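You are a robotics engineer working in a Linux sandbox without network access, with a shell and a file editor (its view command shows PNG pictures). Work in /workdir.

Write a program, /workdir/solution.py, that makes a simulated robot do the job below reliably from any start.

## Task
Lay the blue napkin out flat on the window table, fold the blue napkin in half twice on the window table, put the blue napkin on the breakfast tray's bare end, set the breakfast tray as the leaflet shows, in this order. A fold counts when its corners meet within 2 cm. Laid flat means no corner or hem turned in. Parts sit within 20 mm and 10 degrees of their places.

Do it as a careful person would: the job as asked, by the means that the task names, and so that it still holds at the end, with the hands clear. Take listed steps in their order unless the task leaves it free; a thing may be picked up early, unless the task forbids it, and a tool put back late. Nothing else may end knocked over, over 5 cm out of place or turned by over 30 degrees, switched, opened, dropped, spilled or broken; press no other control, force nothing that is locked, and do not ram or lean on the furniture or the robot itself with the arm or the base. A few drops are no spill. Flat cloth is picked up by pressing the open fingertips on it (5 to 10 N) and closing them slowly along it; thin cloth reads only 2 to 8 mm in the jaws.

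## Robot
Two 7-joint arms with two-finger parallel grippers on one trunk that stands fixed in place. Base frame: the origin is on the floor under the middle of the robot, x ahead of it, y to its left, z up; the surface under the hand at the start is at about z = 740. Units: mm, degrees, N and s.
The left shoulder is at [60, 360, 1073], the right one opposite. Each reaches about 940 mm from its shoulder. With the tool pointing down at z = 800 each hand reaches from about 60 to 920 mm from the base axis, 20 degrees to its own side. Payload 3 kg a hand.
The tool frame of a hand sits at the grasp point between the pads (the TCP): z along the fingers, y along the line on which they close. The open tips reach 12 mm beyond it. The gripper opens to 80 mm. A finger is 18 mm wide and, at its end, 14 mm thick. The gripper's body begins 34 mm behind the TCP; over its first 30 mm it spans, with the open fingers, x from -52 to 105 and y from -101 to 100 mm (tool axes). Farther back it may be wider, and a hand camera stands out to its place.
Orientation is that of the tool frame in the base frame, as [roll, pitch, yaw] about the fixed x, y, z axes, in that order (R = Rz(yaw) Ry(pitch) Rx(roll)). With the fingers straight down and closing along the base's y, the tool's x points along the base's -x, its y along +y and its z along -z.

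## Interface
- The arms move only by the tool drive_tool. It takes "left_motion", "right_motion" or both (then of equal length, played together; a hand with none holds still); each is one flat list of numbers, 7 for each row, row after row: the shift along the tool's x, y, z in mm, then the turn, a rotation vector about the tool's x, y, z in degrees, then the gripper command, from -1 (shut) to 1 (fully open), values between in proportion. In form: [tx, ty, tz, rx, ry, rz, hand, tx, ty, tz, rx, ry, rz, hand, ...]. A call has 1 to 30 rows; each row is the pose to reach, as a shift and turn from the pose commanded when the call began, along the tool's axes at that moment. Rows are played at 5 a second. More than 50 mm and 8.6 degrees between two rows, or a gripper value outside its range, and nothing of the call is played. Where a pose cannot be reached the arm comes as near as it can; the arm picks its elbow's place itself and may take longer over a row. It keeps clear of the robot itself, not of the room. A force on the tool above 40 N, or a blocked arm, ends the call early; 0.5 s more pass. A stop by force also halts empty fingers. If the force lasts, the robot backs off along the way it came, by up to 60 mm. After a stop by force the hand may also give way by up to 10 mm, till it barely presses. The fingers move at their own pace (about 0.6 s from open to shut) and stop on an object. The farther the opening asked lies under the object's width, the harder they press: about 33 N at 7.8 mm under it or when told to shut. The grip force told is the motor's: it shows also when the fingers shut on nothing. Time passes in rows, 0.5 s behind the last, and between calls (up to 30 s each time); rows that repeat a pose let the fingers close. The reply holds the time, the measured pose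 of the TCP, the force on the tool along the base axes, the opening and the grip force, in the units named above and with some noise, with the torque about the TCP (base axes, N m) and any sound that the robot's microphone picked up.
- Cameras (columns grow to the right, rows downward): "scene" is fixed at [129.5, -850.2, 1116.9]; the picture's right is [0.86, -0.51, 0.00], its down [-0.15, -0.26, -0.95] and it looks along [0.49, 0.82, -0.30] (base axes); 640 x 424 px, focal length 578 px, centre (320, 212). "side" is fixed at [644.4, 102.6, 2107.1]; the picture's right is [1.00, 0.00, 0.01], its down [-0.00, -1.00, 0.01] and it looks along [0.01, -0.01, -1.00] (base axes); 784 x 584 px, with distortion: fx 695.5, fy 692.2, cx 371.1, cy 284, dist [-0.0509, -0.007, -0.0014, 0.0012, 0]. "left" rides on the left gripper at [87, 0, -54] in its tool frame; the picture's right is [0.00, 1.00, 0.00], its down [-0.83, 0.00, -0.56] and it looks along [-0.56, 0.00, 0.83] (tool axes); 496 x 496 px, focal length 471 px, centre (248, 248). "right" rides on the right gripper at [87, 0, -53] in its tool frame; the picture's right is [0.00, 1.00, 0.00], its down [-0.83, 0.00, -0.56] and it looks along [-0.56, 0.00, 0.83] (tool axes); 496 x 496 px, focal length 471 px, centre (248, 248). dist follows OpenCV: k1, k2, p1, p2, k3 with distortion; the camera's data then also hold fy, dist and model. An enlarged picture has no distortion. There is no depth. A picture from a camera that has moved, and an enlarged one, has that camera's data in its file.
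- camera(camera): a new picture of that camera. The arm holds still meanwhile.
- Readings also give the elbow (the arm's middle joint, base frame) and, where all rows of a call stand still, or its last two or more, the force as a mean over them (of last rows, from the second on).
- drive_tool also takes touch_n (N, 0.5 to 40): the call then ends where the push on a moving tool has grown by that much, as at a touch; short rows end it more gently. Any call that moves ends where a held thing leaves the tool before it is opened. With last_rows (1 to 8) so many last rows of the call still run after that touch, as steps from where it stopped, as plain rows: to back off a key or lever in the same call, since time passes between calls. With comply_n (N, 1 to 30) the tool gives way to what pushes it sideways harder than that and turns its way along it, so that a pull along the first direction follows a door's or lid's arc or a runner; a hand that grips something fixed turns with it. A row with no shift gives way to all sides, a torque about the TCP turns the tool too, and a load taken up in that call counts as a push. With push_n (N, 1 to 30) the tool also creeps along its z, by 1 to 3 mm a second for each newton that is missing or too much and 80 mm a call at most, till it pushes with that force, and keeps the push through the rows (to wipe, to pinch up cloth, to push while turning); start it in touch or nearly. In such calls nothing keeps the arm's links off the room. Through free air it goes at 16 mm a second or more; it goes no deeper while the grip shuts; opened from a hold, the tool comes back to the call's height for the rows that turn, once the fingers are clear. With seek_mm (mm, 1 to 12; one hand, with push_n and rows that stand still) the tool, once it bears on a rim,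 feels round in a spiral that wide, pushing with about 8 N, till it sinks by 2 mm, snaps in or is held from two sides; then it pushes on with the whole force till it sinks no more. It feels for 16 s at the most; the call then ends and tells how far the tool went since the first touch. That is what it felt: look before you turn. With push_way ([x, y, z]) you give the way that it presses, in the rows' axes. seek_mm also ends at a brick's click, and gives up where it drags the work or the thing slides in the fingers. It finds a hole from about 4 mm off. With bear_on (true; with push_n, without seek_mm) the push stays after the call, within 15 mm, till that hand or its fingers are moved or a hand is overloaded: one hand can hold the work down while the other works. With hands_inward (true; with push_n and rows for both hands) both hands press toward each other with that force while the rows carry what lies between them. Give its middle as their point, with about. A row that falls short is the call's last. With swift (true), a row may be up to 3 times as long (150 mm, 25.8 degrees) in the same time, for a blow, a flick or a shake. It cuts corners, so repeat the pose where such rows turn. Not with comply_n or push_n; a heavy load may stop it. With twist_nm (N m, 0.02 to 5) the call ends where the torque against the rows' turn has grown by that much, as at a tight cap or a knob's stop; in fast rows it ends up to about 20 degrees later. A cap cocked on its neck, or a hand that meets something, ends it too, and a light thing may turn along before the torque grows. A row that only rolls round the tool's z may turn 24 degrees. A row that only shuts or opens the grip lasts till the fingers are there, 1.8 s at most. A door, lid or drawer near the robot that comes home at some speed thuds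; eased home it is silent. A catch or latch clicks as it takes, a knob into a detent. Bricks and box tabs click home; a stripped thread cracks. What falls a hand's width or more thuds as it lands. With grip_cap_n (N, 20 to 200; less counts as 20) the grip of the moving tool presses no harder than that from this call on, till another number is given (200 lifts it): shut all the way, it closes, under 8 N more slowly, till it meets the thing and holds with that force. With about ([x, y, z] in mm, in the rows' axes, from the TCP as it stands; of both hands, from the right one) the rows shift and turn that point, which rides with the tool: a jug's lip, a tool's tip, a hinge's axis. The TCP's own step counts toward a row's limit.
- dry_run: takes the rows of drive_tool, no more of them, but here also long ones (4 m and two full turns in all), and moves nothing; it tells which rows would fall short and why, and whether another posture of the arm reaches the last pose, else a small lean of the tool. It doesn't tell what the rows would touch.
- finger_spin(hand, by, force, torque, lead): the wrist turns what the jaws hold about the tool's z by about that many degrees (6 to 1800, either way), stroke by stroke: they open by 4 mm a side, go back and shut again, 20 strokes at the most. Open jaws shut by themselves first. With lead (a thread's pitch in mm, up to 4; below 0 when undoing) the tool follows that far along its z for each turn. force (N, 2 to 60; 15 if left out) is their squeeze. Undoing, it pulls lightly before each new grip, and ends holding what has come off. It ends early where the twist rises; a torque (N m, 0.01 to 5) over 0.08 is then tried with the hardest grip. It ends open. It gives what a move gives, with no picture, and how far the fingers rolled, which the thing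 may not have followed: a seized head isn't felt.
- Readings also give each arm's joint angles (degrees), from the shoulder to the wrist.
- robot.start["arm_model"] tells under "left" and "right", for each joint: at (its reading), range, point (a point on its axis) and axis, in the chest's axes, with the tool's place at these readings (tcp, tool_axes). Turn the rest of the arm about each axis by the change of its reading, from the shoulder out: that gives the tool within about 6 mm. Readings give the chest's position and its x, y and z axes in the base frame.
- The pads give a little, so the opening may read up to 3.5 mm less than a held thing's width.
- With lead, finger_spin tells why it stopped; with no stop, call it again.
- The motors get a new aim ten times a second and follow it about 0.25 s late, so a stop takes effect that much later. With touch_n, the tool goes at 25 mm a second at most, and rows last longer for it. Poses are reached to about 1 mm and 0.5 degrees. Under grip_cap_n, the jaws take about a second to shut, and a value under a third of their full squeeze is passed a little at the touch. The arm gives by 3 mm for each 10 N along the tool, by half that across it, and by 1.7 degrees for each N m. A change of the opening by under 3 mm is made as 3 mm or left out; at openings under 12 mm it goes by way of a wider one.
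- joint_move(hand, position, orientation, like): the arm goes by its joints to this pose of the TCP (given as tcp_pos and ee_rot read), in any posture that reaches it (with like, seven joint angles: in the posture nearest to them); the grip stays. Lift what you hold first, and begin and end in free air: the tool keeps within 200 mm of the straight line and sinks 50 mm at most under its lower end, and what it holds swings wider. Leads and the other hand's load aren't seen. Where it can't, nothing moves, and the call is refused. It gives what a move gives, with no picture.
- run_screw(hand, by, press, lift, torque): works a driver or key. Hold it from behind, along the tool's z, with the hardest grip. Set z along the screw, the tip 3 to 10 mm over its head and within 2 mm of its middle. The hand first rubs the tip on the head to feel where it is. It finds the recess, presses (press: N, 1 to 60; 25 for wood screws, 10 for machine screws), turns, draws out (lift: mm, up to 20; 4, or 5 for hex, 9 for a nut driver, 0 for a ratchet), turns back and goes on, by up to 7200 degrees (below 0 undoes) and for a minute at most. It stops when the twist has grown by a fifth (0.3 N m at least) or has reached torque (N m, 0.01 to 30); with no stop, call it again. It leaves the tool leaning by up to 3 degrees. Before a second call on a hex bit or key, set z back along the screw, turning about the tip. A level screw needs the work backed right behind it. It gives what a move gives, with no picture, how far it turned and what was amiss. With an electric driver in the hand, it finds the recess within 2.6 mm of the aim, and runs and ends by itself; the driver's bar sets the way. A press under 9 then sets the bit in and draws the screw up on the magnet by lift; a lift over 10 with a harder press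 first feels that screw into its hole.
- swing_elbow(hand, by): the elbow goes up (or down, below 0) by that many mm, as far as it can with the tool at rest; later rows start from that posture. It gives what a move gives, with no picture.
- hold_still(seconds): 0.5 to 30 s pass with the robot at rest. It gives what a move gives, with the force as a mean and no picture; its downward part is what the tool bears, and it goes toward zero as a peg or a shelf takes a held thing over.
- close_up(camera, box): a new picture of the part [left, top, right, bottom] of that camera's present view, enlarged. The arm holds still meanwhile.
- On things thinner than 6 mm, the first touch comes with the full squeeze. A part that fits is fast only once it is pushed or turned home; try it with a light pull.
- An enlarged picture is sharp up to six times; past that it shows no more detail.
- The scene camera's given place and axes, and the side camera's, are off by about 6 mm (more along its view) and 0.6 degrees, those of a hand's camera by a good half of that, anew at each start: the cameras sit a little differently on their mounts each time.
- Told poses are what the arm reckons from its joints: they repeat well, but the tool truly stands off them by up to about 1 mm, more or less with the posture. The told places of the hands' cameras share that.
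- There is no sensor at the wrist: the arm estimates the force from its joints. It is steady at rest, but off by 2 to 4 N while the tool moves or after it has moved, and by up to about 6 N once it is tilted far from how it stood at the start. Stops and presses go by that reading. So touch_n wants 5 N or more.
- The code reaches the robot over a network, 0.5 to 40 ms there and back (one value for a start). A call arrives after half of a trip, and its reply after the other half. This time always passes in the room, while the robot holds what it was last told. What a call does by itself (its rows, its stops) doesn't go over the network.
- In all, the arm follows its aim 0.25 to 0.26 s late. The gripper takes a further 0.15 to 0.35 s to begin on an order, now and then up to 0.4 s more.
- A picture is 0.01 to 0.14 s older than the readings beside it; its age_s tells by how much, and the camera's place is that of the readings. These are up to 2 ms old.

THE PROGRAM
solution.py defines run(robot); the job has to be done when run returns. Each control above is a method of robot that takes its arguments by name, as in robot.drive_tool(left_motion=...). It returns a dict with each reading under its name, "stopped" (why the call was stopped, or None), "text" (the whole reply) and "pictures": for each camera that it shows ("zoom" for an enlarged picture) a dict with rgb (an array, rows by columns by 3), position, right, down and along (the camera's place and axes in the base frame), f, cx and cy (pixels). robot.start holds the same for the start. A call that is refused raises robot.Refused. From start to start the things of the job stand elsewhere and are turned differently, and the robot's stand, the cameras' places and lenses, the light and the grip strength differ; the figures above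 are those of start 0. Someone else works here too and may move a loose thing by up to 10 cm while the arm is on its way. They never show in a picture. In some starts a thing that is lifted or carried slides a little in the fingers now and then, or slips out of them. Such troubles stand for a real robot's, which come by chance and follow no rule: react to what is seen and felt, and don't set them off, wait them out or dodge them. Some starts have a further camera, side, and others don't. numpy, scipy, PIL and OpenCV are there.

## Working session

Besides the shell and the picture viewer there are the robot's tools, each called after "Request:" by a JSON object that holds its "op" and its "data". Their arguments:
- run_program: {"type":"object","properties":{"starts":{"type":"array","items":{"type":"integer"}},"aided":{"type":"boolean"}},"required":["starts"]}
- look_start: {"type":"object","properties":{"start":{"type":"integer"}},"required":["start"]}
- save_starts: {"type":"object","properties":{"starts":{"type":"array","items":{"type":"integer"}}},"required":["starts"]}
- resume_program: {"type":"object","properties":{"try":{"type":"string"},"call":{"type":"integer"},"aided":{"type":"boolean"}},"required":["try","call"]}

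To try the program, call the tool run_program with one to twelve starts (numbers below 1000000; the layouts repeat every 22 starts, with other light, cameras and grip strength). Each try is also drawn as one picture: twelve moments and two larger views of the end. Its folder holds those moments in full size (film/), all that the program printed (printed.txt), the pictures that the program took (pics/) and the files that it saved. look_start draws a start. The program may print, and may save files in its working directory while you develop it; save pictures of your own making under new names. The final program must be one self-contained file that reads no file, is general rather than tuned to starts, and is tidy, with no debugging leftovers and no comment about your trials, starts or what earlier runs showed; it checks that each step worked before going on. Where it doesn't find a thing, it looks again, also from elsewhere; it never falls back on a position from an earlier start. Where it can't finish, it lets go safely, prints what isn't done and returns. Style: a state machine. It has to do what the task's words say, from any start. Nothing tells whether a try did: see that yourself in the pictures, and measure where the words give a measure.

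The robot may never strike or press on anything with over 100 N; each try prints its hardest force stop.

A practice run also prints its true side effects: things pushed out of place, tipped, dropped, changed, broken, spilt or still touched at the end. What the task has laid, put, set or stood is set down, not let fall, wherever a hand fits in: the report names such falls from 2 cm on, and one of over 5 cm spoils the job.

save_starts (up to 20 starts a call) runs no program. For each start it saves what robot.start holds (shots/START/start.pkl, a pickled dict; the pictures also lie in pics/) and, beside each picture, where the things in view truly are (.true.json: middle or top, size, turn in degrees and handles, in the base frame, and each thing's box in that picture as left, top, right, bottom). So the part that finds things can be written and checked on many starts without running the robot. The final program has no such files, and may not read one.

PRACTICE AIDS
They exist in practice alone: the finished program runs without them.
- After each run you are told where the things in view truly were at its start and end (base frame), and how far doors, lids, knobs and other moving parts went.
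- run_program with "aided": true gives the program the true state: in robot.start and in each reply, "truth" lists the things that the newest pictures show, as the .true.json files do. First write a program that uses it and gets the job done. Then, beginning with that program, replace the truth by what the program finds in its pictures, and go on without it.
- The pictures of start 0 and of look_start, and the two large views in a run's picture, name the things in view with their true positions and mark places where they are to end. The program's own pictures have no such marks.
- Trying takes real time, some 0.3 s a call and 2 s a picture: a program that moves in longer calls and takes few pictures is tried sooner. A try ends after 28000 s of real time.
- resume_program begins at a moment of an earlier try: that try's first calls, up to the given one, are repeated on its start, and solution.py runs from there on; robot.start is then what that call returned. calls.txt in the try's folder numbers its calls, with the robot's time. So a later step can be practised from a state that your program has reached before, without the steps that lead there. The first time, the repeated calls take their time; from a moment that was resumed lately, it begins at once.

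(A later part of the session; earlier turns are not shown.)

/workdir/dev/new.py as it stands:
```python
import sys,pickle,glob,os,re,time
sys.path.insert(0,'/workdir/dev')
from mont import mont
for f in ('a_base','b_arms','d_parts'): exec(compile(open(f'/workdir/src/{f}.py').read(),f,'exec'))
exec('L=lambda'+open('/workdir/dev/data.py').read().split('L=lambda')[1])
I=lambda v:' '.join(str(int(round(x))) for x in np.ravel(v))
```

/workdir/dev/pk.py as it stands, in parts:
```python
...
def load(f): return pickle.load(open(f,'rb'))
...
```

View /workdir/view/a.png

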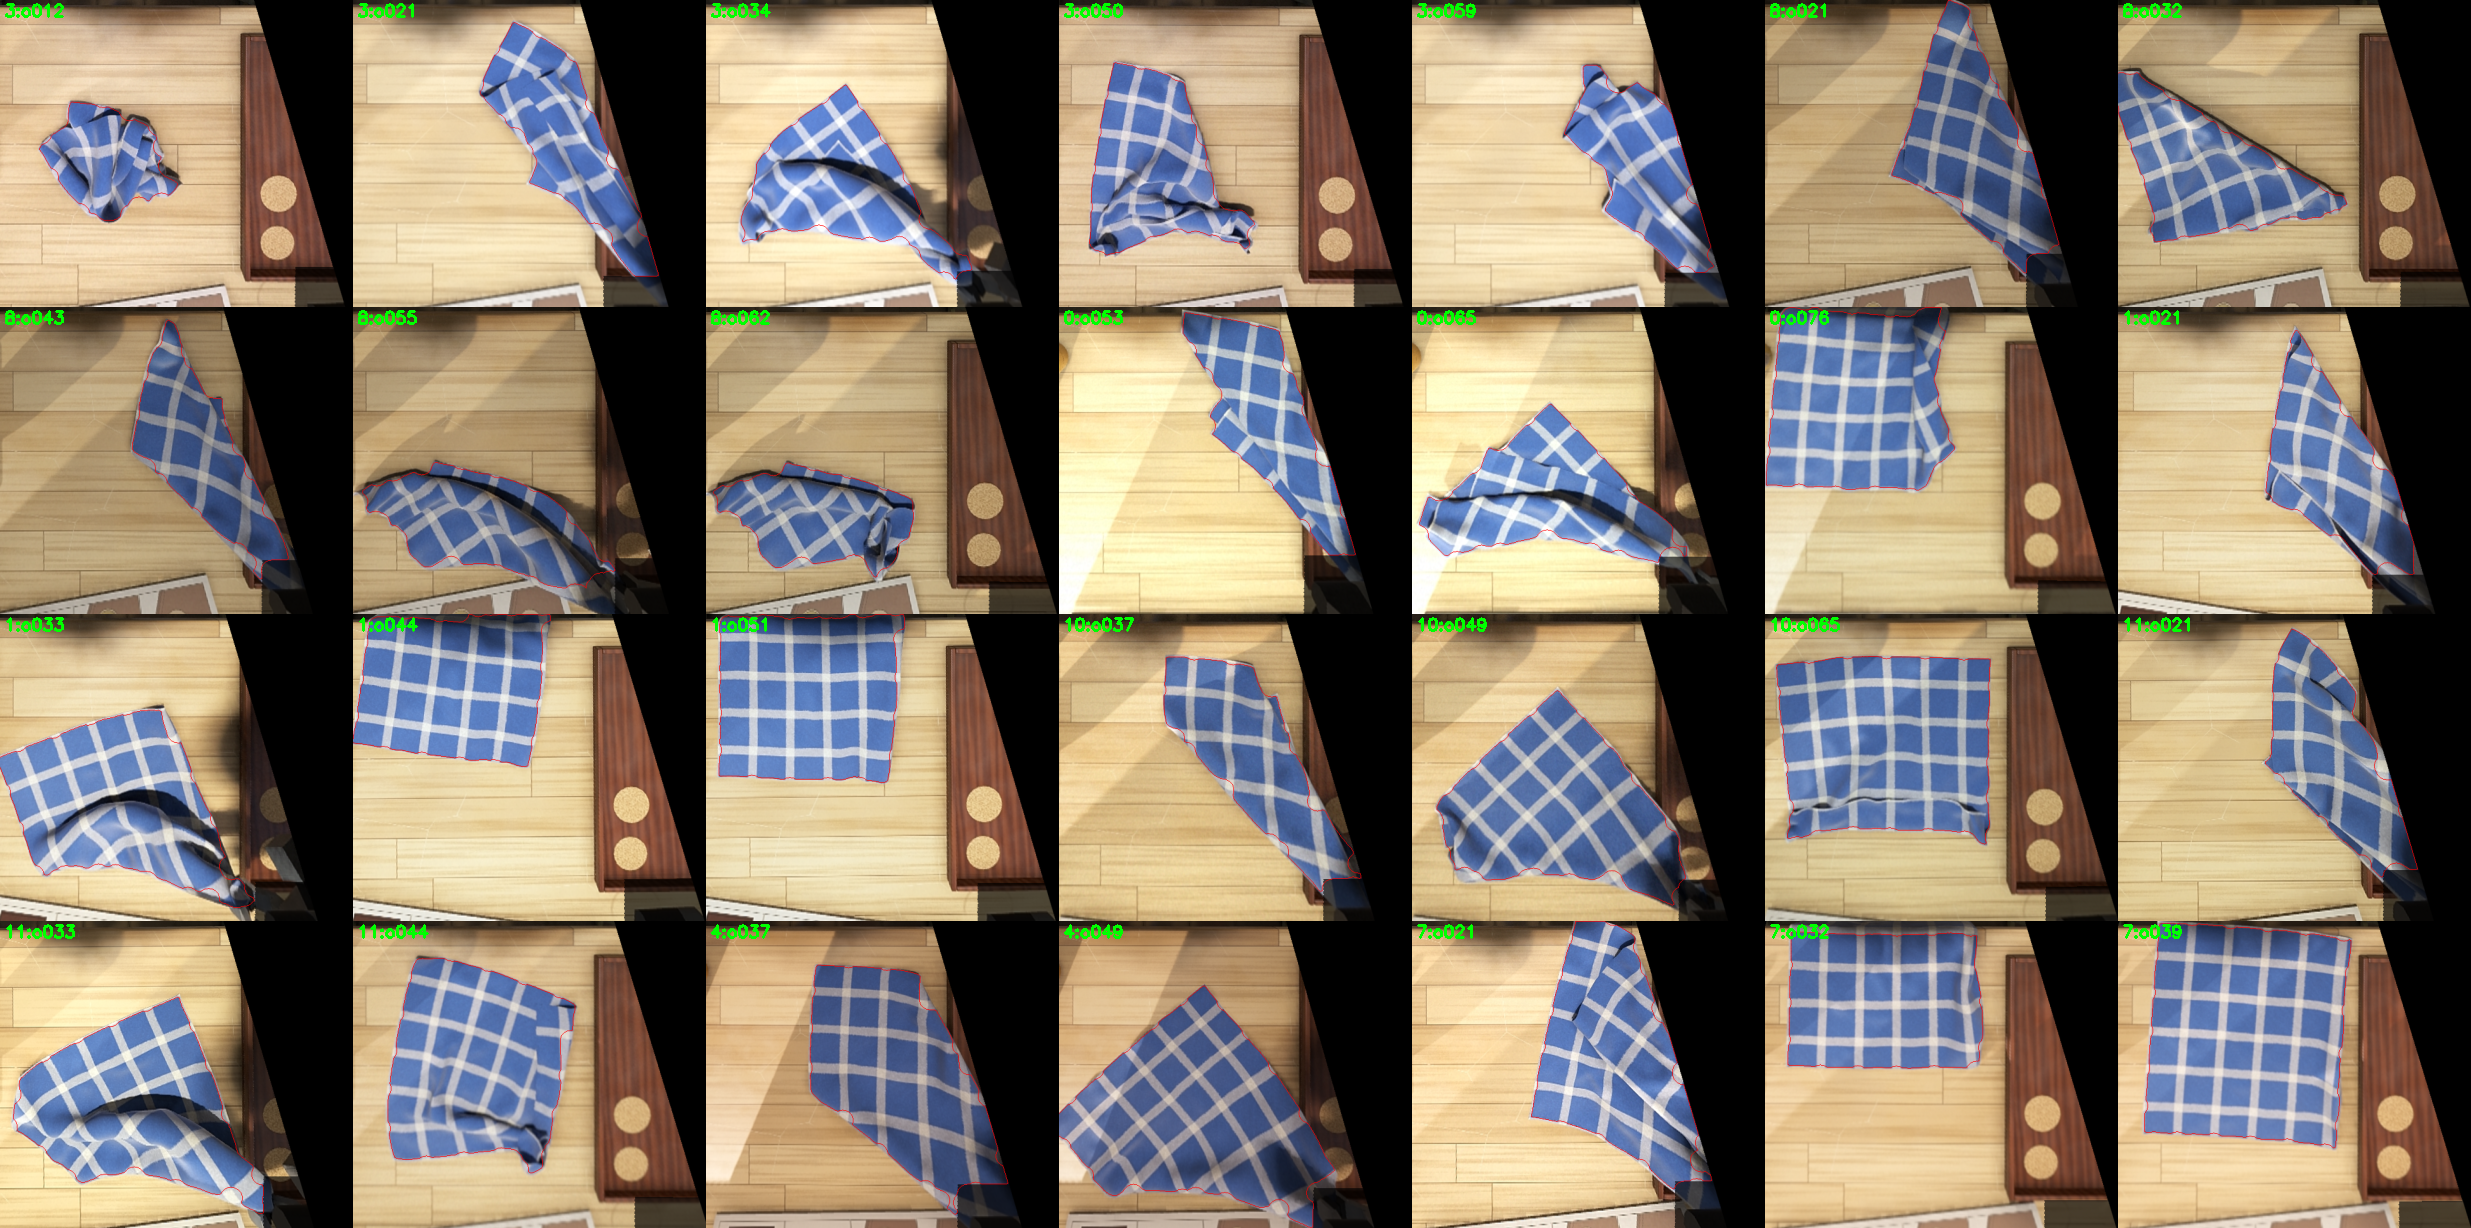

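```bash
cd /workdir; grep -h -E "STOP|slipped|NOTE" runs/0{09,10,11,12,13,14,17,18}_start*/log.txt 2>/dev/null | cut -c1-220 | head -30; echo; cat runs/018_start4/printed.txt | head; sed -n 60,172p dev/exp009.py
```

```text
  NOTE ["right hand out of reach, approached as far as the arm can: row 1 (row 1: the arm can't take that pose from this posture; short by 0.0 mm and 3.0 degrees)"]
  STOP stopped in row 4 (right hand): the force on the tool passed its limit at 40 N (the readings are from after the stop); the commanded pose is now the measured one
  STOP stopped in row 4 (right hand): the force on the tool passed its limit at 40 N (the readings are from after the stop); the commanded pose is now the measured one
  STOP stopped in row 8 (left hand): the force on the tool passed its limit at 40 N (the readings are from after the stop); the commanded pose is now the measured one
  NOTE ['right hand out of reach, approached as far as the arm can: row 15 (row 15: the arm is stretched; short by 11.0 mm and 2.0 degrees)']
  NOTE ['right hand out of reach, approached as far as the arm can: row 2 (row 2: the arm is stretched; short by 0.0 mm and 0.0 degrees)']
  NOTE ['right hand out of reach, approached as far as the arm can: row 1 (row 1: the arm is stretched; short by 0.0 mm and 0.0 degrees)']
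  NOTE ['right hand out of reach, approached as far as the arm can: row 2 (row 2: the arm is stretched; short by 15.0 mm and 4.0 degrees)']
  NOTE ['right hand out of reach, approached as far as the arm can: row 1 (row 1: the arm is stretched; short by 0.0 mm and 0.0 degrees)']
  NOTE ['right hand out of reach, approached as far as the arm can: row 1 (row 1: the arm is stretched; short by 0.0 mm and 0.0 degrees)']
  NOTE ['right hand out of reach, approached as far as the arm can: row 2 (row 2: the arm is stretched; short by 0.0 mm and 0.0 degrees)']
  NOTE ["right hand out of reach, approached as far as the arm can: row 1 (row 1: the arm can't take that pose from this posture; short by 0.0 mm and 4.0 degrees)"]
  STOP stopped in row 3 (right hand): the held thing left the tool; the commanded pose is now the measured one
LOST slipped
  STOP stopped in row 2 (right hand): the force on the tool passed its limit at 40 N (the readings are from after the stop); the commanded pose is now the measured one
  STOP stopped in row 7 (right hand): the force on the tool passed its limit at 40 N (the readings are from after the stop); the commanded pose is now the measured one
  STOP stopped in row 3 (right hand): the force on the tool passed its limit at 40 N (the readings are from after the stop); the commanded pose is now the measured one
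  STOP stopped in row 3 (right hand): the force on the tool passed its limit at 40 N (the readings are from after the stop); the commanded pose is now the measured one
  STOP stopped in row 1 (right hand): the force on the tool passed its limit at 40 N (the readings are from after the stop); the commanded pose is now the measured one
  STOP stopped in row 9 (left hand): the force on the tool passed its limit at 40 N (the readings are from after the stop); the commanded pose is now the measured one
  STOP stopped in row 3 (left hand): the held thing left the tool; the commanded pose is now the measured one
LOST slipped
  STOP stopped in row 3 (right hand): the force on the tool passed its limit at 44 N (the readings are from after the stop); the commanded pose is now the measured one
  STOP stopped in row 7 (right hand): the force on the tool passed its limit at 54 N (the readings are from after the stop); the commanded pose is now the measured one
  STOP stopped in row 9 (left hand): the force on the tool passed its limit at 40 N (the readings are from after the stop); the commanded pose is now the measured one
  STOP stopped in row 3 (left hand): the force on the tool passed its limit at 40 N (the readings are from after the stop); the commanded pose is now the measured one
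  STOP stopped in row 1 (left hand): the force on the tool passed its limit at 40 N (the readings are from after the stop); the commanded pose is now the measured one
#38 58s   NOTE ['right hand out of reach, approached as far as the arm can: row 4 (row 4: the arm is stretched; short by 0.0 mm and 0.0 degrees)']
#91 175s   STOP stopped in row 2 (right hand): the held thing left the tool; the commanded pose is now the measured one L[829 286 889|-40] w7.5 fz-1 R[665 125 773|-11] w1.7 fz-0
#69 125s   NOTE ['right hand out of reach, approached as far as the arm can: row 4 (row 4: the arm is stretched; short by 3.0 mm and 0.0 degrees)']

        for rnd in range(3):
            if not s.pinch_at('left',tip,d,z0=850 if rnd==0 else 820): raise Lost('anchor pinch')
            if s.S%2:
                ty=y0-85; yw=np.clip(s.facing('left',-90,(640,y0)),-150,60)
                b.move({'left':[b.pose('left').raised(100),Pose([640,ty,1215],yw*0.5,(20,-20))],'right':[watch,watch]},ease=2,dwell=3); b.log('hang'); s.held('left')
                b.move({'left':[Pose([640,ty-15,1195],yw*0.5,(20,-20)),Pose([650,y0+280,890],yw,(0,-25))]},speed=150)
            else:
                yw=np.clip(s.facing('left',-130,(640,y0)),-170,60)
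                b.move({'left':[b.pose('left').raised(100),Pose([620,y0+20,1215],yw*.5,(15,-10)),Pose([440,y0+10,1200],yw)],'right':[watch]*3},ease=2,dwell=1); b.log('hang'); s.held('left')
                b.move({'left':[Pose([440,y0+10,1030],yw),Pose([660,y0+50,1010],yw),Pose([800,y0+290,890],yw,(10,-25))]},speed=180)
            b.log('laid'); s.held('left')
            b.move({'right':[Pose([520,y0-120,960],35)]})
            o=s.outline('right'); hand=b.pose('left').p; tip=o.points[np.argmax(np.hypot(*(o.points-hand[:2]).T)*(((o.points-hand[:2])@vec(.5,.87))<0))]; ang,d=o.wedge(tip)
            span=norm(hand-at(tip,741)); true_off=min(norm(c-hand) for c in b.corners())
            b.say('tip',I(tip),'angle',int(ang),'span',int(span),'anchor off',int(true_off),'tip off',int(min(norm(c[:2]-tip) for c in b.corners())))
            if true_off<55: return o,tip,d
            b.move({'left':[b.pose('left').placed(vec(min(hand[0],720),y0+170,810))],'right':[watch]}); b.grip(['left'],[30,30]); b.move({'left':[b.pose('left').raised(60)]})
        raise Lost('no anchor')
    def neighbour(s,o,tip,d):
        b=s.a; y0=s.y0; axis=unit(b.pose('left').p[:2]-tip)
        r=np.hypot(*(o.rim-tip).T); Q=o.rim[(r>78)&(r<82)&o.is_sure(o.rim)]
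        if not len(Q): raise Lost('no hem')
        lat=(Q-tip)@across(axis)
        Q=Q[np.argmax(np.abs(lat)+8*(lat<0)-40*(Q[:,0]<550))]; _,n=o.wedge(Q,18)
        if not s.pinch_at('right',Q,n): raise Lost('hem pinch')
        D=315; ym=y0+25; yw={'left':np.clip(s.facing('left',-120,(640,y0+180)),-170,50),'right':0}
        b.move({k:[b.pose(k).raised(100),Pose([570,ym+SIDE[k]*D/2,1040],yw[k])] for k in HANDS},ease=2,dwell=3); b.log('two'); s.held(*HANDS)
        b.move({k:[Pose([560,ym+SIDE[k]*D/2,1015],yw[k]),Pose([770,ym+SIDE[k]*D/2,860],yw[k],(15,0))] for k in HANDS},speed=150); b.log('laid3'); s.held(*HANDS)
        b.move({'right':[Pose([770,ym-D/2+20,815],0,(15,0))]}); b.grip(['right'],[30,30])
        b.move({'right':[b.pose('right').raised(70),Pose([540,ym-50,950],15)],'left':[b.pose('left'),Pose([780,ym+D/2+25,855],yw['left'],(5,-30))]},opening={'right':80}); b.log('rel')
        o=s.outline('right'); tip=o.farthest(vec(-1,0)); ang,d=o.wedge(tip); b.say('X',I(tip),int(ang),'off',int(min(norm(c[:2]-tip) for c in b.corners())))
        if not s.pinch_at('right',tip,d): raise Lost('X pinch')
    def spread(s):
        b=s.a; ym=s.ym=s.y0+22; away=(s.S//2)%2
        az={'left':-135,'right':135} if away else {'left':-45,'right':45}
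        yw={}
        for k in HANDS:
            y=s.facing(k,az[k],(700,ym+SIDE[k]*130)); yw[k]=-SIDE[k]*np.clip(-SIDE[k]*y,-45,135)
        b.say('away',away,'yaws',yw)
        P=lambda k,x,z,D,lean=0: Pose([x,ym+SIDE[k]*D/2,z],yw[k],(lean,0))
        D=245
        b.move({k:[b.pose(k).raised(100),P(k,680,1090,D,10)] for k in HANDS},ease=2,dwell=2); b.log('adjacent'); s.held(*HANDS)
        for D in (260,270,280):
            b.move({k:[P(k,680,1090,D,10)] for k in HANDS},dwell=2,ease=0); b.say(f'D{D} fy {b.force("left")[1]} {b.force("right")[1]} w {b.width("left")} {b.width("right")}')
        s.held(*HANDS); D=268; b.zoom('scene',[680,ym,920],260)
        if away:
            b.move({k:[P(k,470,1080,D),P(k,470,900,D),P(k,650,830,D),P(k,830,772,D)] for k in HANDS},speed=150)
        else:
            b.move({k:[P(k,880,1065,D,40),P(k,870,1035,D,40),P(k,620,790,D,10),P(k,565,758,D)] for k in HANDS},speed=150)
        b.log('flat?'); s.held(*HANDS)
        b.grip(HANDS,[22,44]); b.move({k:[b.pose(k).raised(50)] for k in HANDS})
        s.view('RESULT')
    def view(s,msg):
        b=s.a; b.move({'left':[Pose([540,s.ym+10,1120],0)],'right':[s.park('right')]},opening={'left':80,'right':80}); b.log(msg); return s.outline('left')
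    def flat(s):
        c=s.a.corners(); d=np.sort([norm(c[i]-c[j]) for i in range(4) for j in range(i)]); s.a.say('dists',I(d)); return d[0]>270 and d[4]>400
    def sorted_corners(s):
        c=s.a.corners()[:,:2]; o=np.argsort(c[:,0]); n=o[:2][np.argsort(-c[o[:2],1])]; f=o[2:][np.argsort(-c[o[2:],1])]
        return dict(left=n[0],right=n[1]),dict(left=f[0],right=f[1])
    def pinch_tests(s):
        b=s.a; near,far=s.sorted_corners(); b.move({'left':[s.park('left')]})
        tests=[('d',32,7,3),('x',32,7,3),('x',44,4,4),('y',44,7,4),('d',44,7,1),('x',44,10,1),('d',44,0,4),('x',60,7,4),('d',60,20,4),('y',60,-5,4),('d',32,2,3),('x',24,5,2)]
        tests=tests[s.S%3*4:]+tests[:s.S%3*4]
        for i,(kind,w,e,steps) in enumerate(tests[:10]):
            h=HANDS[i//5]
            if i==5: b.move({'left':[s.park('left')]})
            c=b.corners()[:,:2]; T=c[near[h]]; ex=unit(c[far[h]]-T); ey=unit(c[near[OTHER[h]]]-T)
            tip,d={'d':(T,unit(ex+ey)),'x':(T+ey*14,ex),'y':(T+ex*14,ey)}[kind]
            P=s.grasp_pose(h,tip,d,w,e); ok=s.pinch({h:P},w=w,steps=steps,z0=790); c1=b.corners()[near[h]]-b.pose(h).p; wd=b.width(h)
            b.move({h:[P.raised(4)]}); b.grip([h],[w]); b.move({h:[P.raised(40)]})
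            m=b.corners()[near[h]][:2]-T
            b.say('TEST',h,kind,w,e,steps,'w',wd,'corner rel',I([c1[:2]@ex,c1[:2]@ey,c1[2]]),'moved',I([m@ex,m@ey]))
    def fold1(s):
        b=s.a; near,far=s.sorted_corners(); c=b.corners()[:,:2]; T={}; E={}; kind='dx'[s.S%2]; w,e=44,6; H={}
        for h in HANDS:
            N,F=c[near[h]],c[far[h]]; ex=unit(F-N); ey=unit(c[near[OTHER[h]]]-N)
            tip,d={'d':(N,unit(ex+ey)),'x':(N+ey*14,ex)}[kind]
            yaw=-SIDE[h]*(135 if kind=='d' else 90); yaw+=wrap(azimuth(d)-90-yaw,180)
            T[h]=s.grasp_pose(h,tip,d,w,e,yaw); g=T[h].p[:2]-N
            E[h]=Pose(at(F-ex*(g@ex)+ey*(g@ey),772),yaw+(SIDE[h]*90 if kind=='d' else 0))
        b.move({h:[T[h].raised(90)] for h in HANDS})
        if not s.pinch(T,w=w,lift=0): raise Lost('fold1 pinch')
        R={h:[T[h].toward(E[h],u).raised(105*np.sin(np.pi*u)) for u in np.linspace(0,1,11)[1:]] for h in HANDS}
        b.move(R,speed=130); b.log('over'); b.zoom('scene',[760,s.ym,780],200)
        b.grip(HANDS,[22,44]); b.move({k:[b.pose(k).raised(50)] for k in HANDS})
        s.view('FOLD1 '+kind); c=b.corners(); b.say('GAP1',kind,[I(c[near[h]]-c[far[h]]) for h in HANDS]); s.near,s.far=near,far
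    def fold2(s):
        b=s.a; o=s.outline('left'); (cx,cy),(a1,a2),ang=cv2.minAreaRect(o.points.astype(np.float32)); C=vec(cx,cy)
        ey=heading(ang if a1>a2 else ang+90); ey*=np.sign(ey[1]); Ln=max(a1,a2); ex=-across(ey); b.say('strip',I(C),I([a1,a2]))
        b.move({'left':[s.park('left')]}); h='right'; M=C-ey*Ln/2; kind=(s.S//2)%2
        if kind==0: w=56; P=s.grasp_pose(h,M,ey,w,6)
        else: w=76; p=M+ey*12; P=Pose(at(p,755),yaw_for(b,h,p,ex))
        g=(P.p[:2]-M)@ey; E=P.placed(at(C+ey*(Ln/2-g),780))
        b.move({h:[P.raised(90)]})
        if not s.pinch({h:P},w=w,lift=0,force=9): raise Lost('fold2 pinch')
        b.move({h:[P.toward(E,u).raised(105*np.sin(np.pi*u)) for u in np.linspace(0,1,11)[1:6]]},speed=130); b.log('apex'); b.zoom('scene',at(C,800),170)
        b.move({h:[P.toward(E,u).raised(105*np.sin(np.pi*u)) for u in np.linspace(0,1,11)[6:]]},speed=130); b.log('over2'); b.zoom('scene',at(C,800),170)
        b.grip([h],[w/2,w]); b.move({h:[b.pose(h).raised(60),s.park(h)]})
        s.view(f'FOLD2 {kind}')
def run(robot):
    j=J(robot); j.fails=0; j.survey(); ok=False
    for k in range(2):
        try:
            j.neighbour(*j.anchor()); j.spread(); ok=j.flat()
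            if ok: break
        except Lost as e:
            j.a.say('LOST',e); j.fails+=1; j.letgo()
        if j.a.now['clock']>130: break
    if ok:
        try:
            if j.S>=8: j.pinch_tests()
            else: j.fold1(); j.fold2()
        except Lost as e: j.a.say('LOST',e)
```

```bash
cd /workdir; cat src/d_parts.py dev/fake.py; cat dev/expc.py
```

```text
# ---------------------------------------------------------------- seeing the crockery

class Shape:
    """A round thing. `profile` is its outside as (radius, height) from foot to top, `arcs` its
    sharp edges as (radius, height, degrees in sight, weight), `sides` the heights between which its
    outline shows and `paints` its colours as (radius, height, colour)."""

    def __init__(self, name, profile, arcs, sides, paints):
        self.name, self.paints = name, paints
        self.profile = np.array(profile, float)
        self.radius, self.height = self.profile.max(0)
        self.level = max(h for r, h in profile if r == self.radius)
        self.arcs = np.array([(r, h, np.radians(a)) for r, h, span, count in arcs
                              for a in np.linspace(-span / 2, span / 2, count, endpoint=False)]).reshape(-1, 3)
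        self.sides = []
        for (r0, h0), (r1, h1) in zip(profile, profile[1:]):
            if sides[0] <= h0 and h1 <= sides[1]:
                count = int(np.hypot(r1 - r0, h1 - h0) / 4.5) + 1
                self.sides += [(r0 + (r1 - r0) * t, h0 + (h1 - h0) * t, *unit(vec(h1 - h0, r0 - r1)), sign)
                               for t in (np.arange(count) + 0.5) / count for sign in (-1, 1)]
        self.sides = np.array(self.sides).reshape(-1, 5)

    def standing(self, xy, floor):
        return Thing(self, (xy[0], xy[1], floor + self.level, 0, 0))

    def match(self, view, states, blur):
        """Scores states (the middle of the widest level and the tilt vector, one a row) against a picture."""
        tilt = np.radians(np.hypot(states[:, 3], states[:, 4]))[:, None]
        up = np.c_[units(states[:, 3:]) * np.sin(tilt), np.cos(tilt)][:, None]
        foot = states[:, None, :3] - up * self.level
        camera = view.origin - foot
        above = (camera * up).sum(-1)
        front = units(camera - up * above[..., None])
        away, side = (camera * front).sum(-1), np.cross(up, front)

        def outward(angle):
            return front * np.cos(angle)[..., None] + side * np.sin(angle)[..., None]

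        def point(r, h, angle):
            return foot + outward(angle) * np.reshape(r, (-1, 1)) + up * np.reshape(h, (-1, 1))

        r, h, angle = self.arcs.T
        on_arcs = point(r, h, angle)
        arc_normals = np.cross(on_arcs - view.origin, outward(angle + np.pi / 2))
        r, h, out, rise, sign = self.sides.T
        cosine = (out * r + rise * (h - above)) / (out * away)
        angle = sign * np.arccos(np.clip(cosine, -1, 1))
        side_normals = (outward(angle) * out[:, None] + up * rise[:, None]) * (np.abs(cosine) < 1)[..., None]
        edges = view.edge_match(np.hstack([on_arcs, point(r, h, angle)]), np.hstack([arc_normals, side_normals]), blur)
        around = np.linspace(0, 2 * np.pi, 10, endpoint=False)
        colours = np.mean([view.colour_match(point(r, h, around), colour) for r, h, colour in self.paints], 0)
        return edges * (0.1 + 0.9 * ramp(colours, 0.1, 0.7))

    def fit(self, view, start, play=4.0, sink=7.0, tilting=14.0):
        """The thing near the state `start`: about `play` mm aside, `sink` mm higher or lower.
        It keeps the tilt of that state unless another fits clearly better."""
        start = np.array(start, float)
        scale, ray = view.scale(start[:3]), unit(start[:3] - view.origin)
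        aside = unit(np.cross(ray, view.axes[1]))
        steps = np.zeros((5, 5))
        steps[:3, :3] = aside * play, np.cross(ray, aside) * play, ray * sink * 0.7
        steps[3:, 3:] = np.eye(2) * tilting

        def settle(state, steps, count):
            for blur, share in ((round(1.0 * scale, 1), 1.0), (round(0.5 * scale, 1), 0.6), (0.6, 0.2)):
                def score(states):
                    astray = (np.maximum(0, np.abs(states[:, 2] - start[2]) - sink)
                              + np.maximum(0, np.hypot(*(states[:, 3:] - start[3:]).T) - 2.5 * tilting))
                    return self.match(view, states, blur) - 0.03 * astray

                narrowed = steps * np.where(np.arange(len(steps)) < 2, share ** 2, share)[:, None]
                state, best = climb(score, state, narrowed, count=count)
            return Thing(self, state, best)

        found = plain = settle(start, steps[:3], 80)
        if tilting and len(self.arcs) and plain.score < 0.62:
            for state in (plain.state, start):
                tilted = settle(state, steps, 200)
                if tilted.score > max(found.score, plain.score + 0.05):
                    found = tilted
        return found

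    def search(self, view, low, high, floor, **limits):
        """The likeliest fits among what stands on about the level `floor` in the given area."""
        grid = np.mgrid[low[0]:high[0]:4.0, low[1]:high[1]:4.0].reshape(2, -1).T
        states = np.c_[grid, np.tile((floor + self.level, 0, 0), (len(grid), 1))]
        colour = self.paints[-1][2]
        tinted = lookup(cv2.blur(view.colours[colour], (9, 9)), view.pixels(states[None, :, :3]))[0] > 0.3
        states, found = states[tinted], []
        if len(states):
            states = states[np.argsort(-self.match(view, states, round(2 * view.scale(states.mean(0)[:3]))))]
        while len(states) and len(found) < 3:
            found.append(self.fit(view, states[0], **limits))
            states = states[np.hypot(*(states[:, :2] - states[0, :2]).T) > 30]
        return [thing for thing in found if thing.score > 0.25]


class Thing:
    """A shape at a place."""

    def __init__(self, shape, state, score=1.0):
        self.shape, self.state, self.score = shape, np.array(state, float), score
        self.place, self.tilt = self.state[:3], self.state[3:]
        self.axes = Pose.swing(-self.tilt)
        self.up = self.axes[:, 2]

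    def at_height(self, h):
        return self.place + self.up * (h - self.shape.level)

    def points(self):
        local = np.vstack([ring((0, 0), r, h - self.shape.level) for r, h in self.shape.profile])
        return self.place + local @ self.axes.T

    def gap(self, points):
        """The distance from the nearest of the points to the cylinder around the thing."""
        local = (points - self.at_height(self.shape.height / 2)) @ self.axes
        wide, high = np.hypot(local[:, 0], local[:, 1]) - self.shape.radius, np.abs(local[:, 2]) - self.shape.height / 2
        return float((np.hypot(np.maximum(wide, 0), np.maximum(high, 0)) + np.minimum(np.maximum(wide, high), 0)).min())


EGG_PROFILE = [(21 * np.cos(a), 23 + (31 if a > 0 else 23) * np.sin(a)) for a in np.radians(np.arange(-90, 91, 6))]
BOWL = Shape("bowl", [(28, 0), (28, 8), (42, 19), (47.5, 31), (52.5, 61)],
             [(52.5, 61, 360, 48), (49.2, 61, 360, 48)], (31, 61), [(51.3, 61, "blue"), (35, 61, "white")])
CUP = Shape("egg cup", [(21, 0), (21, 3), (11, 8), (11, 14), (21, 26), (24, 42)],
            [(24, 42, 360, 30), (21, 42, 360, 36), (21, 1.5, 150, 14)], (26, 42), [(22.5, 42, "white"), (13, 42, "white")])
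EGG = Shape("egg", EGG_PROFILE, [], (5, 52), [(16, 23, "brown"), (8, 30, "brown")])
POT = Shape("butter pot", [(25, 0), (25, 40)],
            [(24.8, 39.5, 360, 28), (20.3, 40, 360, 42), (25, 0, 150, 10)], (0, 40), [(12, 40, "yellow"), (22.7, 40, "yellow")])
LID = Shape("lid", [(19, 0), (19, 6), (26, 6), (26, 9), (6.5, 15), (8.5, 18), (8.5, 27), (5, 30)],
            [(26.2, 9, 360, 42), (8.5, 27, 360, 20), (5, 30, 360, 12)], (18, 27), [(21, 10, "yellow"), (13, 13, "yellow")])
BIG_MAT, SMALL_MAT = (Shape("mat", [(r, 0), (r, 1)], [(r, 0.5, 360, 48)], (0, 0),
                            [(r + 6, 0, "red"), (r - 6, 0, "cork")]) for r in (40, 27.5))


def tell_apart(choices):
    """One fit or none from each list, so that no two share a place and the sum of scores is highest."""
    def worth(things):
        crowded = any(norm(a.place[:2] - b.place[:2]) < 0.6 * (a.shape.radius + b.shape.radius)
                      for a, b in itertools.combinations(things, 2))
        return -1 if crowded else sum(thing.score for thing in things)

    picks = ([thing for thing in pick if thing] for pick in itertools.product(*(fits + [None] for fits in choices)))
    return {thing.shape: thing for thing in max(picks, key=worth)}


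class Tray:
    """The tray's rim as a rectangle; `along` runs from its bare end to the mats."""

    FLOOR, RIM = TABLE + 7, TABLE + 20

    def __init__(self, view):
        top = TopView(view, (450, -100), (1050, 850), self.RIM, cell=2.0)
        red = (cv2.blur(top.sample(view.colours["red"]), (3, 3)) > 0.5) & top.seen
        dim = top.sample(view.channels[..., 0])
        lit = cv2.morphologyEx((dim > np.percentile(dim[top.seen], 90) - 0.45).astype(np.uint8), cv2.MORPH_CLOSE, disc(2))
        mask = largest_patch(cv2.morphologyEx((red & (lit == 0)).astype(np.uint8), cv2.MORPH_OPEN, disc(1)))
        if mask.sum() < 4000:
            raise Setback("the tray is not in sight")
        corners = cv2.boxPoints(cv2.minAreaRect(top.xy[mask].astype(np.float32))).astype(float)
        short, long = sorted((corners[1] - corners[0], corners[2] - corners[1]), key=norm)
        self.centre, self.length, self.width = corners.mean(0), norm(long), norm(short)
        self.along = unit(long) * np.sign(long[0])
        self.low, self.high = corners.min(0), corners.max(0)

    def point(self, local):
        return self.centre + self.along * local[0] + across(self.along) * local[1]

    def local(self, xy):
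        return vec((xy - self.centre) @ self.along, (xy - self.centre) @ across(self.along))

    def rim_gap(self, points):
        """The distance from the nearest of the points to the rim."""
        local = (points[:, :2] - self.centre) @ np.array([self.along, across(self.along)]).T
        outside = (np.abs(local) - (self.length / 2, self.width / 2)).max(1)
        return float(np.hypot(np.maximum(0, np.abs(outside + 6) - 6), np.maximum(0, points[:, 2] - self.RIM)).min())
# kinematic stand-in for catching errors and refused rows before a real run
exec(open('/workdir/dev/new.py').read())
for f in ('c_cloth','e_table','f_drape'): exec(compile(open(f'/workdir/src/{f}.py').read(),f,'exec'))
log=lambda *a:a[0] in ('slide','middles') and print('   ',*a); keep=lambda *a:None; hands=lambda:''; cloth=lambda:''; show=lambda t:''
class Fake:
    Refused=RuntimeError
    def __init__(s,start):
        s.start=L(f'/workdir/shots/{start}/start.pkl'); s.now=dict(s.start); s.t=0; s.worst=9e9; s.held=2.0; s.a=None
    def drive_tool(s,**k):
        tr={}
        for h in HANDS:
            m=k.get(h+'_motion'); p=np.array(s.now[h+'_tcp_pos']); R=Rotation.from_euler('xyz',s.now[h+'_ee_rot'],degrees=True)
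            if m is None: continue
            m=np.reshape(m,(-1,7)); assert len(m)<=30; prev=np.zeros(7); yaw=s.a.pose(h).yaw; tr[h]=[]
            for r in m:
                assert norm(r[:3]-prev[:3])<=50 and (Rotation.from_rotvec(prev[3:6],degrees=True).inv()*Rotation.from_rotvec(r[3:6],degrees=True)).magnitude()<=np.radians(8.6),'row too long'
                prev=r; Q=R*Rotation.from_rotvec(r[3:6],degrees=True); P=Pose.from_axes(p+R.apply(r[:3]),Q.as_matrix(),yaw); yaw=P.yaw; tr[h].append(P)
            if any(not s.a.can_roll(h,P) or s.a.stretch(h,P)>s.a.STRETCH+6 for P in tr[h]): print('   reach!',h,[(I(P.p),round(P.yaw),round(s.a.stretch(h,P))) for P in tr[h] if not s.a.can_roll(h,P) or s.a.stretch(h,P)>s.a.STRETCH+6][0])
            s.now[h+'_tcp_pos']=list(P.p); s.now[h+'_ee_rot']=list(Q.as_euler('xyz',degrees=True)); s.now[h+'_width']=max(s.held,(r[6]+1)*40)
            s.now[h+'_joint angles']=[0]*6+[SIDE[h]*(yaw-s.a.bearing(h,P.p))]; s.now[h+'_force']=[0,0,k.get('push_n',0)]
        n=len(next(iter(tr.values()))); s.t+=n*.2+.5
        for i in range(n):
            P=[tr[h][i] if h in tr else s.a.pose(h) for h in HANDS]
            if not s.a.apart(*P): print('   near!',[I([*p.p,p.yaw,*p.lean]) for p in P]); break
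        return {**{k:v for k,v in s.now.items() if k!='pictures'},'stopped':None}
def world(start):
    r=Fake(start); a=r.a=Arms(r); w=Workplace(a); T={t['name']:t for f in glob.glob(f'/workdir/shots/{start}/pics/*.true.json') for t in __import__('json').load(open(f))['things']}
    y0=T['window table']['top'][1]; t=w.tray=Tray.__new__(Tray); t.centre=vec(745,y0+325); t.length,t.width=370,250; t.along=vec(1,0); t.low=t.centre-(185,125); t.high=t.centre+(185,125)
    w.edge,w.middle,w.far=523,y0,965
    for sh,n in zip((BOWL,CUP,EGG,POT,LID),NAMES.values()):
        if n in T: c=T[n]['centre']; w.things[sh]=sh.standing(c,c[2]-sh.height/2)
    return r,a,w
def square(c,size,ang=0):
    o=Outline.__new__(Outline); g=np.mgrid[-size[0]/2:size[0]/2,-size[1]/2:size[1]/2].reshape(2,-1).T; o.points=g@spin(ang)[:2,:2].T+c; o.rim=o.points[:5]; o.sure=np.ones(5); return Sheet(o)
if __name__=='__main__':
  seen=set()
  for st in range(22):
    r,a,w=world(st); y0=w.middle
    if y0 in seen: continue
    seen.add(y0); d=Draper(w); print('start',st,y0)
    def step(name,f):
        t=r.t; c=time.time()
        try: x=f()
        except Setback as e: x=e
        print(' ',name,x,f'{r.t-t:.0f}s cpu {time.time()-c:.1f}'); w.withdraw(*HANDS,left=Pose(d.point(15,20,380)))
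    for style in '':
        step('toward '+style,lambda:d.take_hem(Hem(vec(560,y0+172),vec(565,y0-152),vec(1,0)),style) and d.lay_toward())
        step('far away '+style,lambda:d.take_hem(Hem(vec(870,y0+172),vec(865,y0-152),vec(-1,0)),style) and d.lay_away())
    step('short',lambda:d.take_hem(Hem(vec(640,y0+100),vec(565,y0-60),unit(vec(160,-75)))) and d.lay_away())
    step('slide',lambda:d.slide(Hem(vec(775,y0+172),vec(775,y0-152),vec(-1,0))))
    step('fold1',lambda:d.fold_once(square(vec(710,y0+10),(325,325),3)))
    step('fold2',lambda:d.fold_again(square(vec(710,y0+35),(325,165),-3)))
    step('shift',lambda:d.shift(square(vec(695,y0+35),(170,165),-3),w.tray.point((-72,0)),747))
def run(robot):
    a=Arms(robot); w=Workplace(a); H={h:Handler(h,w) for h in HANDS}
    a.move({h:[w.lookout(h)] for h in HANDS})
    for h in HANDS: a.calibrate(h)
    w.see_edge(w.see_tray()); w.withdraw(*HANDS)
    m=[a.calibrate(h) for h in HANDS]; w.see_edge(w.see_tray()); w.see_mats()
    log('survey',np.round(m,2),[I(e) for e in a.mount_error.values()],'edge',w.edge,'mid',round(w.middle),[I(v) for v in w.mats.values()])
    zoom((1077,w.middle+38,860),210)
    order=[BOWL,CUP,EGG,POT,LID]; relay=vec(590,w.middle+60 if w.middle<0 else w.middle-20 if w.middle<120 else w.middle-40)
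    for i,sh in enumerate(order):
      for attempt in range(2):
        try:
            w.see_crockery('right',*w.board_area(),order[i:])
            if sh not in w.things: raise Setback('not found')
            goal=sh.standing(relay+vec(25,0)*(sh is BOWL),TABLE); hold=H['right'].pick(sh,goal)
            H['right'].put(hold,goal); w.withdraw('right')
            sup=w.things[SEATS[sh][0]] if sh in SEATS else None
            goal=Handler.seat(sh,sup) if sup else sh.standing(w.tray.point(w.mats[sh]),Tray.FLOOR)
            H['left'].put(H['left'].pick(sh,goal),goal,sup); w.withdraw('left'); w.see_tray()
            v=a.look('left',w.mat_area()); log('RESULT',*[show(s.fit(v,w.things[s].state)) for s in [sh]])
            break
        except Setback as e:
            log('SETBACK',e,hands()); zoom(a.pose('right').p,200); w.withdraw(*HANDS)
```

```bash
cd /workdir; grep -l "LOST slipped" runs/0*/log.txt | while read f; do echo $f; grep -B3 -A3 "held thing left" $f | cut -c1-230; done; grep -l "held thing left" runs/01[5-8]*/log.txt; grep -B2 -A3 "held thing left" runs/017*/log.txt | cut -c1-250
```

```text
runs/008_start9/log.txt
anchor is off corner by 16
P [699.33412877 112.11065315] -76.54699070682726 54.35894067334803 715.3813078631624
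#14 33s pinched: L[640 368 872|0] w2.3 fz0 R[700 114 754|117] w2.0 fz7 | 729 116 743, 650 120 741, 712 340 741, 639 360 859 open 0.27
  STOP stopped in row 23 (right hand): the held thing left the tool; the commanded pose is now the measured one
#16 39s two: L[570 338 1040|-0] w2.3 fz1 R[570 13 1040|-0] w0.0 fz1 | 581 223 754, 572 225 741, 598 314 887, 568 338 1024 open 0.13
LOST slipped
#16 39s letgo: L[570 338 1040|-0] w2.3 fz1 R[570 13 1040|-0] w0.0 fz1 | 581 223 754, 572 225 741, 598 314 887, 568 338 1024 open 0.13
runs/009_start3/log.txt
away 1 yaws {'left': np.float64(-135.0), 'right': np.float64(135.0)}
#71 147s adjacent: L[679 192 1091|-135] w2.0 fz1 R[681 -48 1091|135] w2.3 fz2 | 677 201 1067, 719 198 852, 696 -81 799, 677 -56 1065 open 0.14
D260 fy -15.7 14.8 w 2.0 3.5
  STOP stopped in row 3 (right hand): the held thing left the tool; the commanded pose is now the measured one
D270 fy -1.4 -0.5 w 1.9 0.4
D280 fy 1.3 1.5 w 1.9 0.4
LOST slipped
runs/009_start7/log.txt
#33 61s adjacent: L[680 195 1090|-45] w2.4 fz-1 R[682 -50 1090|135] w2.0 fz-0 | 701 26 853, 686 207 1068, 715 15 936, 658 -67 936 open 0.18
D260 fy -4.0 5.4 w 2.4 2.0
D270 fy -8.8 10.0 w 2.6 2.0
  STOP stopped in row 3 (left hand): the held thing left the tool; the commanded pose is now the measured one
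D280 fy 1.3 -0.2 w 0.0 2.0
LOST slipped
#36 65s letgo: L[681 216 1091|-45] w0.0 fz-0 R[681 -73 1089|135] w2.0 fz-0 | 619 -113 847, 649 -103 820, 684 -106 910, 664 -127 938 open 0.1
runs/016_start46/log.txt
runs/016_start63/log.txt
runs/016_start64/log.txt
runs/017_start8/log.txt
runs/018_start5/log.txt
runs/017_start8/log.txt-#82 156s pinched 48 L[756 73 777|-134] w8.2 fz-1 R[470 -268 1120|0] w79.9 fz-0 | 775 59 741, 631 50 766, 713 100 740, 788 122 741 open 0.21
runs/017_start8/log.txt-#84 165s drawn L[829 287 889|-40] w7.5 fz-1 R[470 -268 1120|0] w79.9 fz-0 | 856 301 839, 706 183 783, 574 81 741, 699 90 758 open 0.34
runs/017_start8/log.txt:#91 175s   STOP stopped in row 2 (right hand): the held thing left the tool; the commanded pose is now the measured one L[829 286 889|-40] w7.5 fz-1 R[665 125 773|-11] w1.7 fz-0
runs/017_start8/log.txt-#91 175s pinched 48 L[829 286 889|-40] w7.5 fz-1 R[665 125 773|-11] w1.7 fz-0 | 856 300 838, 727 199 786, 597 90 741, 703 102 768 open 0.31
runs/017_start8/log.txt-#91 175s tip 575 81 P 655 70 aside -59
runs/017_start8/log.txt-#93 182s opened L[789 184 860|5] w2.7 fz1 R[789 -61 861|35] w1.7 fz0 | 779 205 815, 779 49 789, 777 -120 799, 831 -33 853 open 0.27
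```

```bash
cd /workdir; for s in 0 1 7; do echo == $s; grep -E "HUNG|slid|toward" runs/018_start$s/log.txt | cut -c1-250; done; python - <<'E'
import glob,json
import numpy as np
for s in range(22):
    T={t['name']:t for f in glob.glob(f'/workdir/shots/{s}/pics/*.true.json') for t in json.load(open(f))['things']}
    y0=T['window table']['top'][1]
    print(s,y0,' '.join(f"{n[:9]}({T[n]['centre'][0]:.0f},{T[n]['centre'][1]-y0:.0f},{T[n]['centre'][2]:.0f})" for n in ('coffee bowl','egg cup','boiled egg','butter pot','butter pot lid') if n in T))
print(list(T)); print({k:v for k,v in T['blue napkin'].items()}); print([ (n,t.get('centre'),t.get('size'),t.get('top')) for n,t in T.items()])
E
```

```text
== 0
#72 134s laid toward L[500 229 769|59] w1.8 fz-1 R[501 -6 768|122] w2.2 fz1 | 790 -78 743, 728 224 743, 495 223 730, 497 -19 740 open 0.73
#76 141s HUNG size 274 263 span 288 297 sides 245 278 252 280 diag 354 392 dent 15 c 654 65 a0 flat False | 790 -78 743, 728 224 743, 506 203 686, 516 -39 682 open 0.69
#76 141s slide ['756 159 755 -50 0 0', '756 -59 755 190 28 5']
#80 152s slid L[830 218 754|-50] w0.0 fz8 R[824 1 762|190] w0.0 fz1 | 857 -26 743, 803 288 743, 521 219 741, 521 -11 745 open 0.84
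#83 159s LOOK after toward0 size 328 274 span 336 308 sides 263 329 260 322 diag 410 425 dent 11 c 692 115 a-0 flat False true 230 289 319 336 410 416 | 857 -26 743, 802 288 743, 521 219 741, 521 -11 744 open 0.84
== 1
#40 72s laid toward L[502 177 769|53] w2.7 fz2 R[504 -60 768|95] w2.7 fz1 | 506 -74 751, 485 176 752, 741 107 741, 713 -132 741 open 0.63
#44 79s HUNG size 213 280 span 247 285 sides 280 197 278 242 diag 337 371 dent 9 c 627 22 a-8 flat False | 525 -78 607, 518 204 653, 740 108 741, 711 -133 741 open 0.58
#44 79s slide ['698 11 755 -10 16 -3']
#48 86s slid L[828 59 758|-10] w79.8 fz2 R[471 -270 1120|0] w79.4 fz2 | 524 -103 657, 519 193 664, 752 108 741, 765 -112 741 open 0.66
#51 90s LOOK after toward0 size 255 277 span 266 293 sides 285 249 264 265 diag 366 386 dent 8 c 641 30 a-0 flat False true 220 255 260 296 322 399 | 524 -103 657, 519 193 664, 752 108 741, 765 -112 741 open 0.66
#69 134s laid toward L[501 205 768|-91] w2.3 fz1 R[503 -86 767|89] w1.9 fz2 | 510 -103 734, 502 220 729, 761 241 741, 784 -90 741 open 0.84
#73 140s HUNG size 260 328 span 270 332 sides 324 265 327 244 diag 414 413 dent 7 c 644 70 a3 flat False | 524 -101 673, 511 222 655, 760 241 741, 782 -89 741 open 0.78
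#73 140s slide ['737 75 755 -10 16 -3']
#77 147s slid L[829 58 756|-10] w80.2 fz0 R[470 -268 1121|0] w80.2 fz2 | 515 -110 706, 505 210 691, 795 232 741, 818 -98 741 open 0.88
#80 151s LOOK after toward size 299 327 span 312 334 sides 313 305 329 279 diag 437 431 dent 10 c 662 60 a3 flat False true 296 305 321 331 443 443 | 515 -110 706, 504 210 691, 795 232 741, 818 -98 741 open 0.88
== 7
#28 46s laid toward L[502 187 767|-11] w2.2 fz2 R[500 -62 769|106] w2.2 fz0 | 544 -79 769, 508 210 760, 726 182 741, 741 -96 742 open 0.71
#32 53s HUNG size 211 301 span 216 310 sides 294 209 303 198 diag 361 362 dent 9 c 634 58 a-0 flat False | 511 -92 629, 545 202 637, 726 182 741, 739 -97 742 open 0.63
#32 53s slide ['700 181 755 -50 3 -3', '704 -78 755 -10 16 -3']
#36 62s slid L[828 188 754|-50] w0.0 fz7 R[828 -70 755|-10] w0.0 fz3 | 508 -69 739, 529 215 741, 855 191 741, 845 -91 741 open 0.92
#39 66s LOOK after toward0 size 331 304 span 339 309 sides 304 330 303 329 diag 450 446 dent 8 c 686 73 a-4 flat False true 282 285 325 338 432 440 | 508 -69 739, 529 215 741, 853 191 741, 845 -91 743 open 0.92
#57 108s laid toward L[500 200 767|-89] w2.8 fz0 R[501 -75 768|90] w9.6 fz1 | 783 -80 741, 766 202 746, 492 185 743, 493 -91 741 open 0.79
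#61 114s HUNG size 258 303 span 271 307 sides 300 260 302 251 diag 400 390 dent 10 c 643 67 a3 flat False | 782 -80 741, 763 202 747, 502 179 657, 511 -96 669 open 0.73
#61 114s slide ['733 205 755 -50 3 -3', '744 -63 755 -10 16 -3']
#65 122s slid L[829 194 755|-50] w0.0 fz5 R[828 -74 756|-10] w0.0 fz1 | 851 -92 741, 859 189 743, 524 196 742, 512 -85 743 open 0.92
#68 127s LOOK after toward size 334 303 span 345 305 sides 302 333 299 332 diag 453 444 dent 7 c 684 64 a-2 flat False true 281 281 333 339 436 441 | 851 -92 741, 857 189 748, 524 196 742, 512 -85 743 open 0.92
0 100.0 coffee bo(762,-284,782) egg cup(777,-412,773) boiled eg(709,-378,780) butter po(586,-190,760) butter po(637,-349,767)
1 50.0 coffee bo(765,-275,782) egg cup(561,-269,761) boiled eg(715,-370,780) butter po(663,-450,760) butter po(632,-355,767)
2 -50.0 coffee bo(765,-275,782) egg cup(823,-430,767) boiled eg(715,-370,780) butter po(653,-448,760) butter po(632,-355,767)
3 50.0 coffee bo(765,-275,782) egg cup(709,-438,761) boiled eg(715,-370,780) butter po(791,-451,760) butter po(624,-327,767)
4 150.0 coffee bo(778,-285,782) egg cup(732,-447,761) boiled eg(734,-383,780) butter po(588,-202,760) butter po(677,-299,767)
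5 100.0 coffee bo(765,-275,782) egg cup(559,-236,761) boiled eg(715,-370,780) butter po(707,-460,760) butter po(656,-280,767)
6 50.0 coffee bo(774,-285,782) egg cup(710,-446,761) boiled eg(721,-378,780) butter po(799,-455,760) butter po(650,-289,767)
7 50.0 coffee bo(772,-280,782) egg cup(847,-426,761) boiled eg(772,-381,779) butter po(565,-272,766) butter po(631,-365,767)
8 50.0 coffee bo(765,-275,782) egg cup(844,-369,768) boiled eg(715,-370,780) butter po(609,-265,772) butter po(632,-355,767)
9 150.0 coffee bo(765,-275,782) egg cup(768,-469,761) boiled eg(715,-370,780) butter po(624,-450,760) butter po(615,-282,767)
10 100.0 coffee bo(765,-275,782) egg cup(766,-441,761) boiled eg(715,-370,780) butter po(552,-303,760) butter po(632,-355,767)
11 100.0 coffee bo(765,-275,782) egg cup(685,-458,761) boiled eg(715,-370,780) butter po(545,-293,760) butter po(642,-363,767)
12 50.0 coffee bo(765,-275,782) egg cup(845,-433,761) boiled eg(715,-370,780) butter po(572,-217,767) butter po(626,-339,767)
13 150.0 coffee bo(765,-275,782) egg cup(781,-467,761) boiled eg(715,-370,780) butter po(560,-305,760) butter po(648,-283,767)
14 50.0 coffee bo(765,-275,782) egg cup(800,-428,767) boiled eg(715,-370,780) butter po(707,-459,760) butter po(643,-308,767)
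15 150.0 coffee bo(765,-275,782) egg cup(872,-351,761) boiled eg(715,-370,780) butter po(742,-465,760) butter po(626,-323,767)
16 150.0 coffee bo(771,-279,782) egg cup(597,-431,767) boiled eg(720,-374,780) butter po(590,-180,760) butter po(629,-338,767)
17 150.0 coffee bo(765,-275,782) egg cup(814,-423,769) boiled eg(715,-370,780) butter po(571,-234,766) butter po(625,-379,767)
18 50.0 coffee bo(765,-275,782) egg cup(794,-403,773) boiled eg(715,-370,780) butter po(642,-444,760) butter po(632,-355,767)
19 50.0 coffee bo(765,-275,782) egg cup(552,-308,761) boiled eg(762,-384,779) butter po(592,-178,760) butter po(632,-355,767)
20 -50.0 coffee bo(765,-275,782) egg cup(790,-465,761) boiled eg(715,-370,780) butter po(575,-197,760) butter po(632,-355,767)
21 100.0 coffee bo(765,-275,782) egg cup(806,-449,761) boiled eg(715,-370,780) butter po(546,-229,760) butter po(614,-337,767)
['blue napkin', 'window table', "breakfast tray's bare end", 'coffee bowl', 'egg cup', 'butter pot', 'boiled egg', 'butter pot lid', 'crockery board', 'breakfast tray']
{'name': 'blue napkin', 'centre': [741.0, 91.0, 758.0], 'corners': [[701.0, 163.0, 753.0], [644.0, 24.0, 745.0], [809.0, 46.0, 754.0], [825.0, 158.0, 746.0]], 'top_z': 809.0, 'own_corners': [[763.0, 126.0, 741.0], [825.0, 158.0, 746.0], [693.0, 47.0, 755.0], [644.0, 24.0, 745.0]], 'lies_open': 0.2, 'box': [0, 137, 200, 329]}
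[('blue napkin', [741.0, 91.0, 758.0], None, None), ('window table', None, [1070.0, 800.0], [925.0, 100.0, 740.0]), ("breakfast tray's bare end", None, [226.0, 206.0], [673.0, 425.0, 747.0]), ('coffee bowl', [765.0, -175.0, 782.0], [106.0, 103.0, 61.0], None), ('egg cup', [806.0, -349.0, 761.0], [48.0, 48.0, 42.0], None), ('butter pot', [546.0, -129.0, 760.0], [50.0, 50.0, 40.0], None), ('boiled egg', [715.0, -270.0, 780.0], [42.0, 42.0, 54.0], None), ('butter pot lid', [614.0, -237.0, 767.0], [52.0, 52.0, 30.0], None), ('crockery board', [710.0, -210.0, 751.0], [200.0, 240.0, 23.0], None), ('breakfast tray', [745.0, 425.0, 750.0], [250.0, 370.0, 20.0], None)]
```

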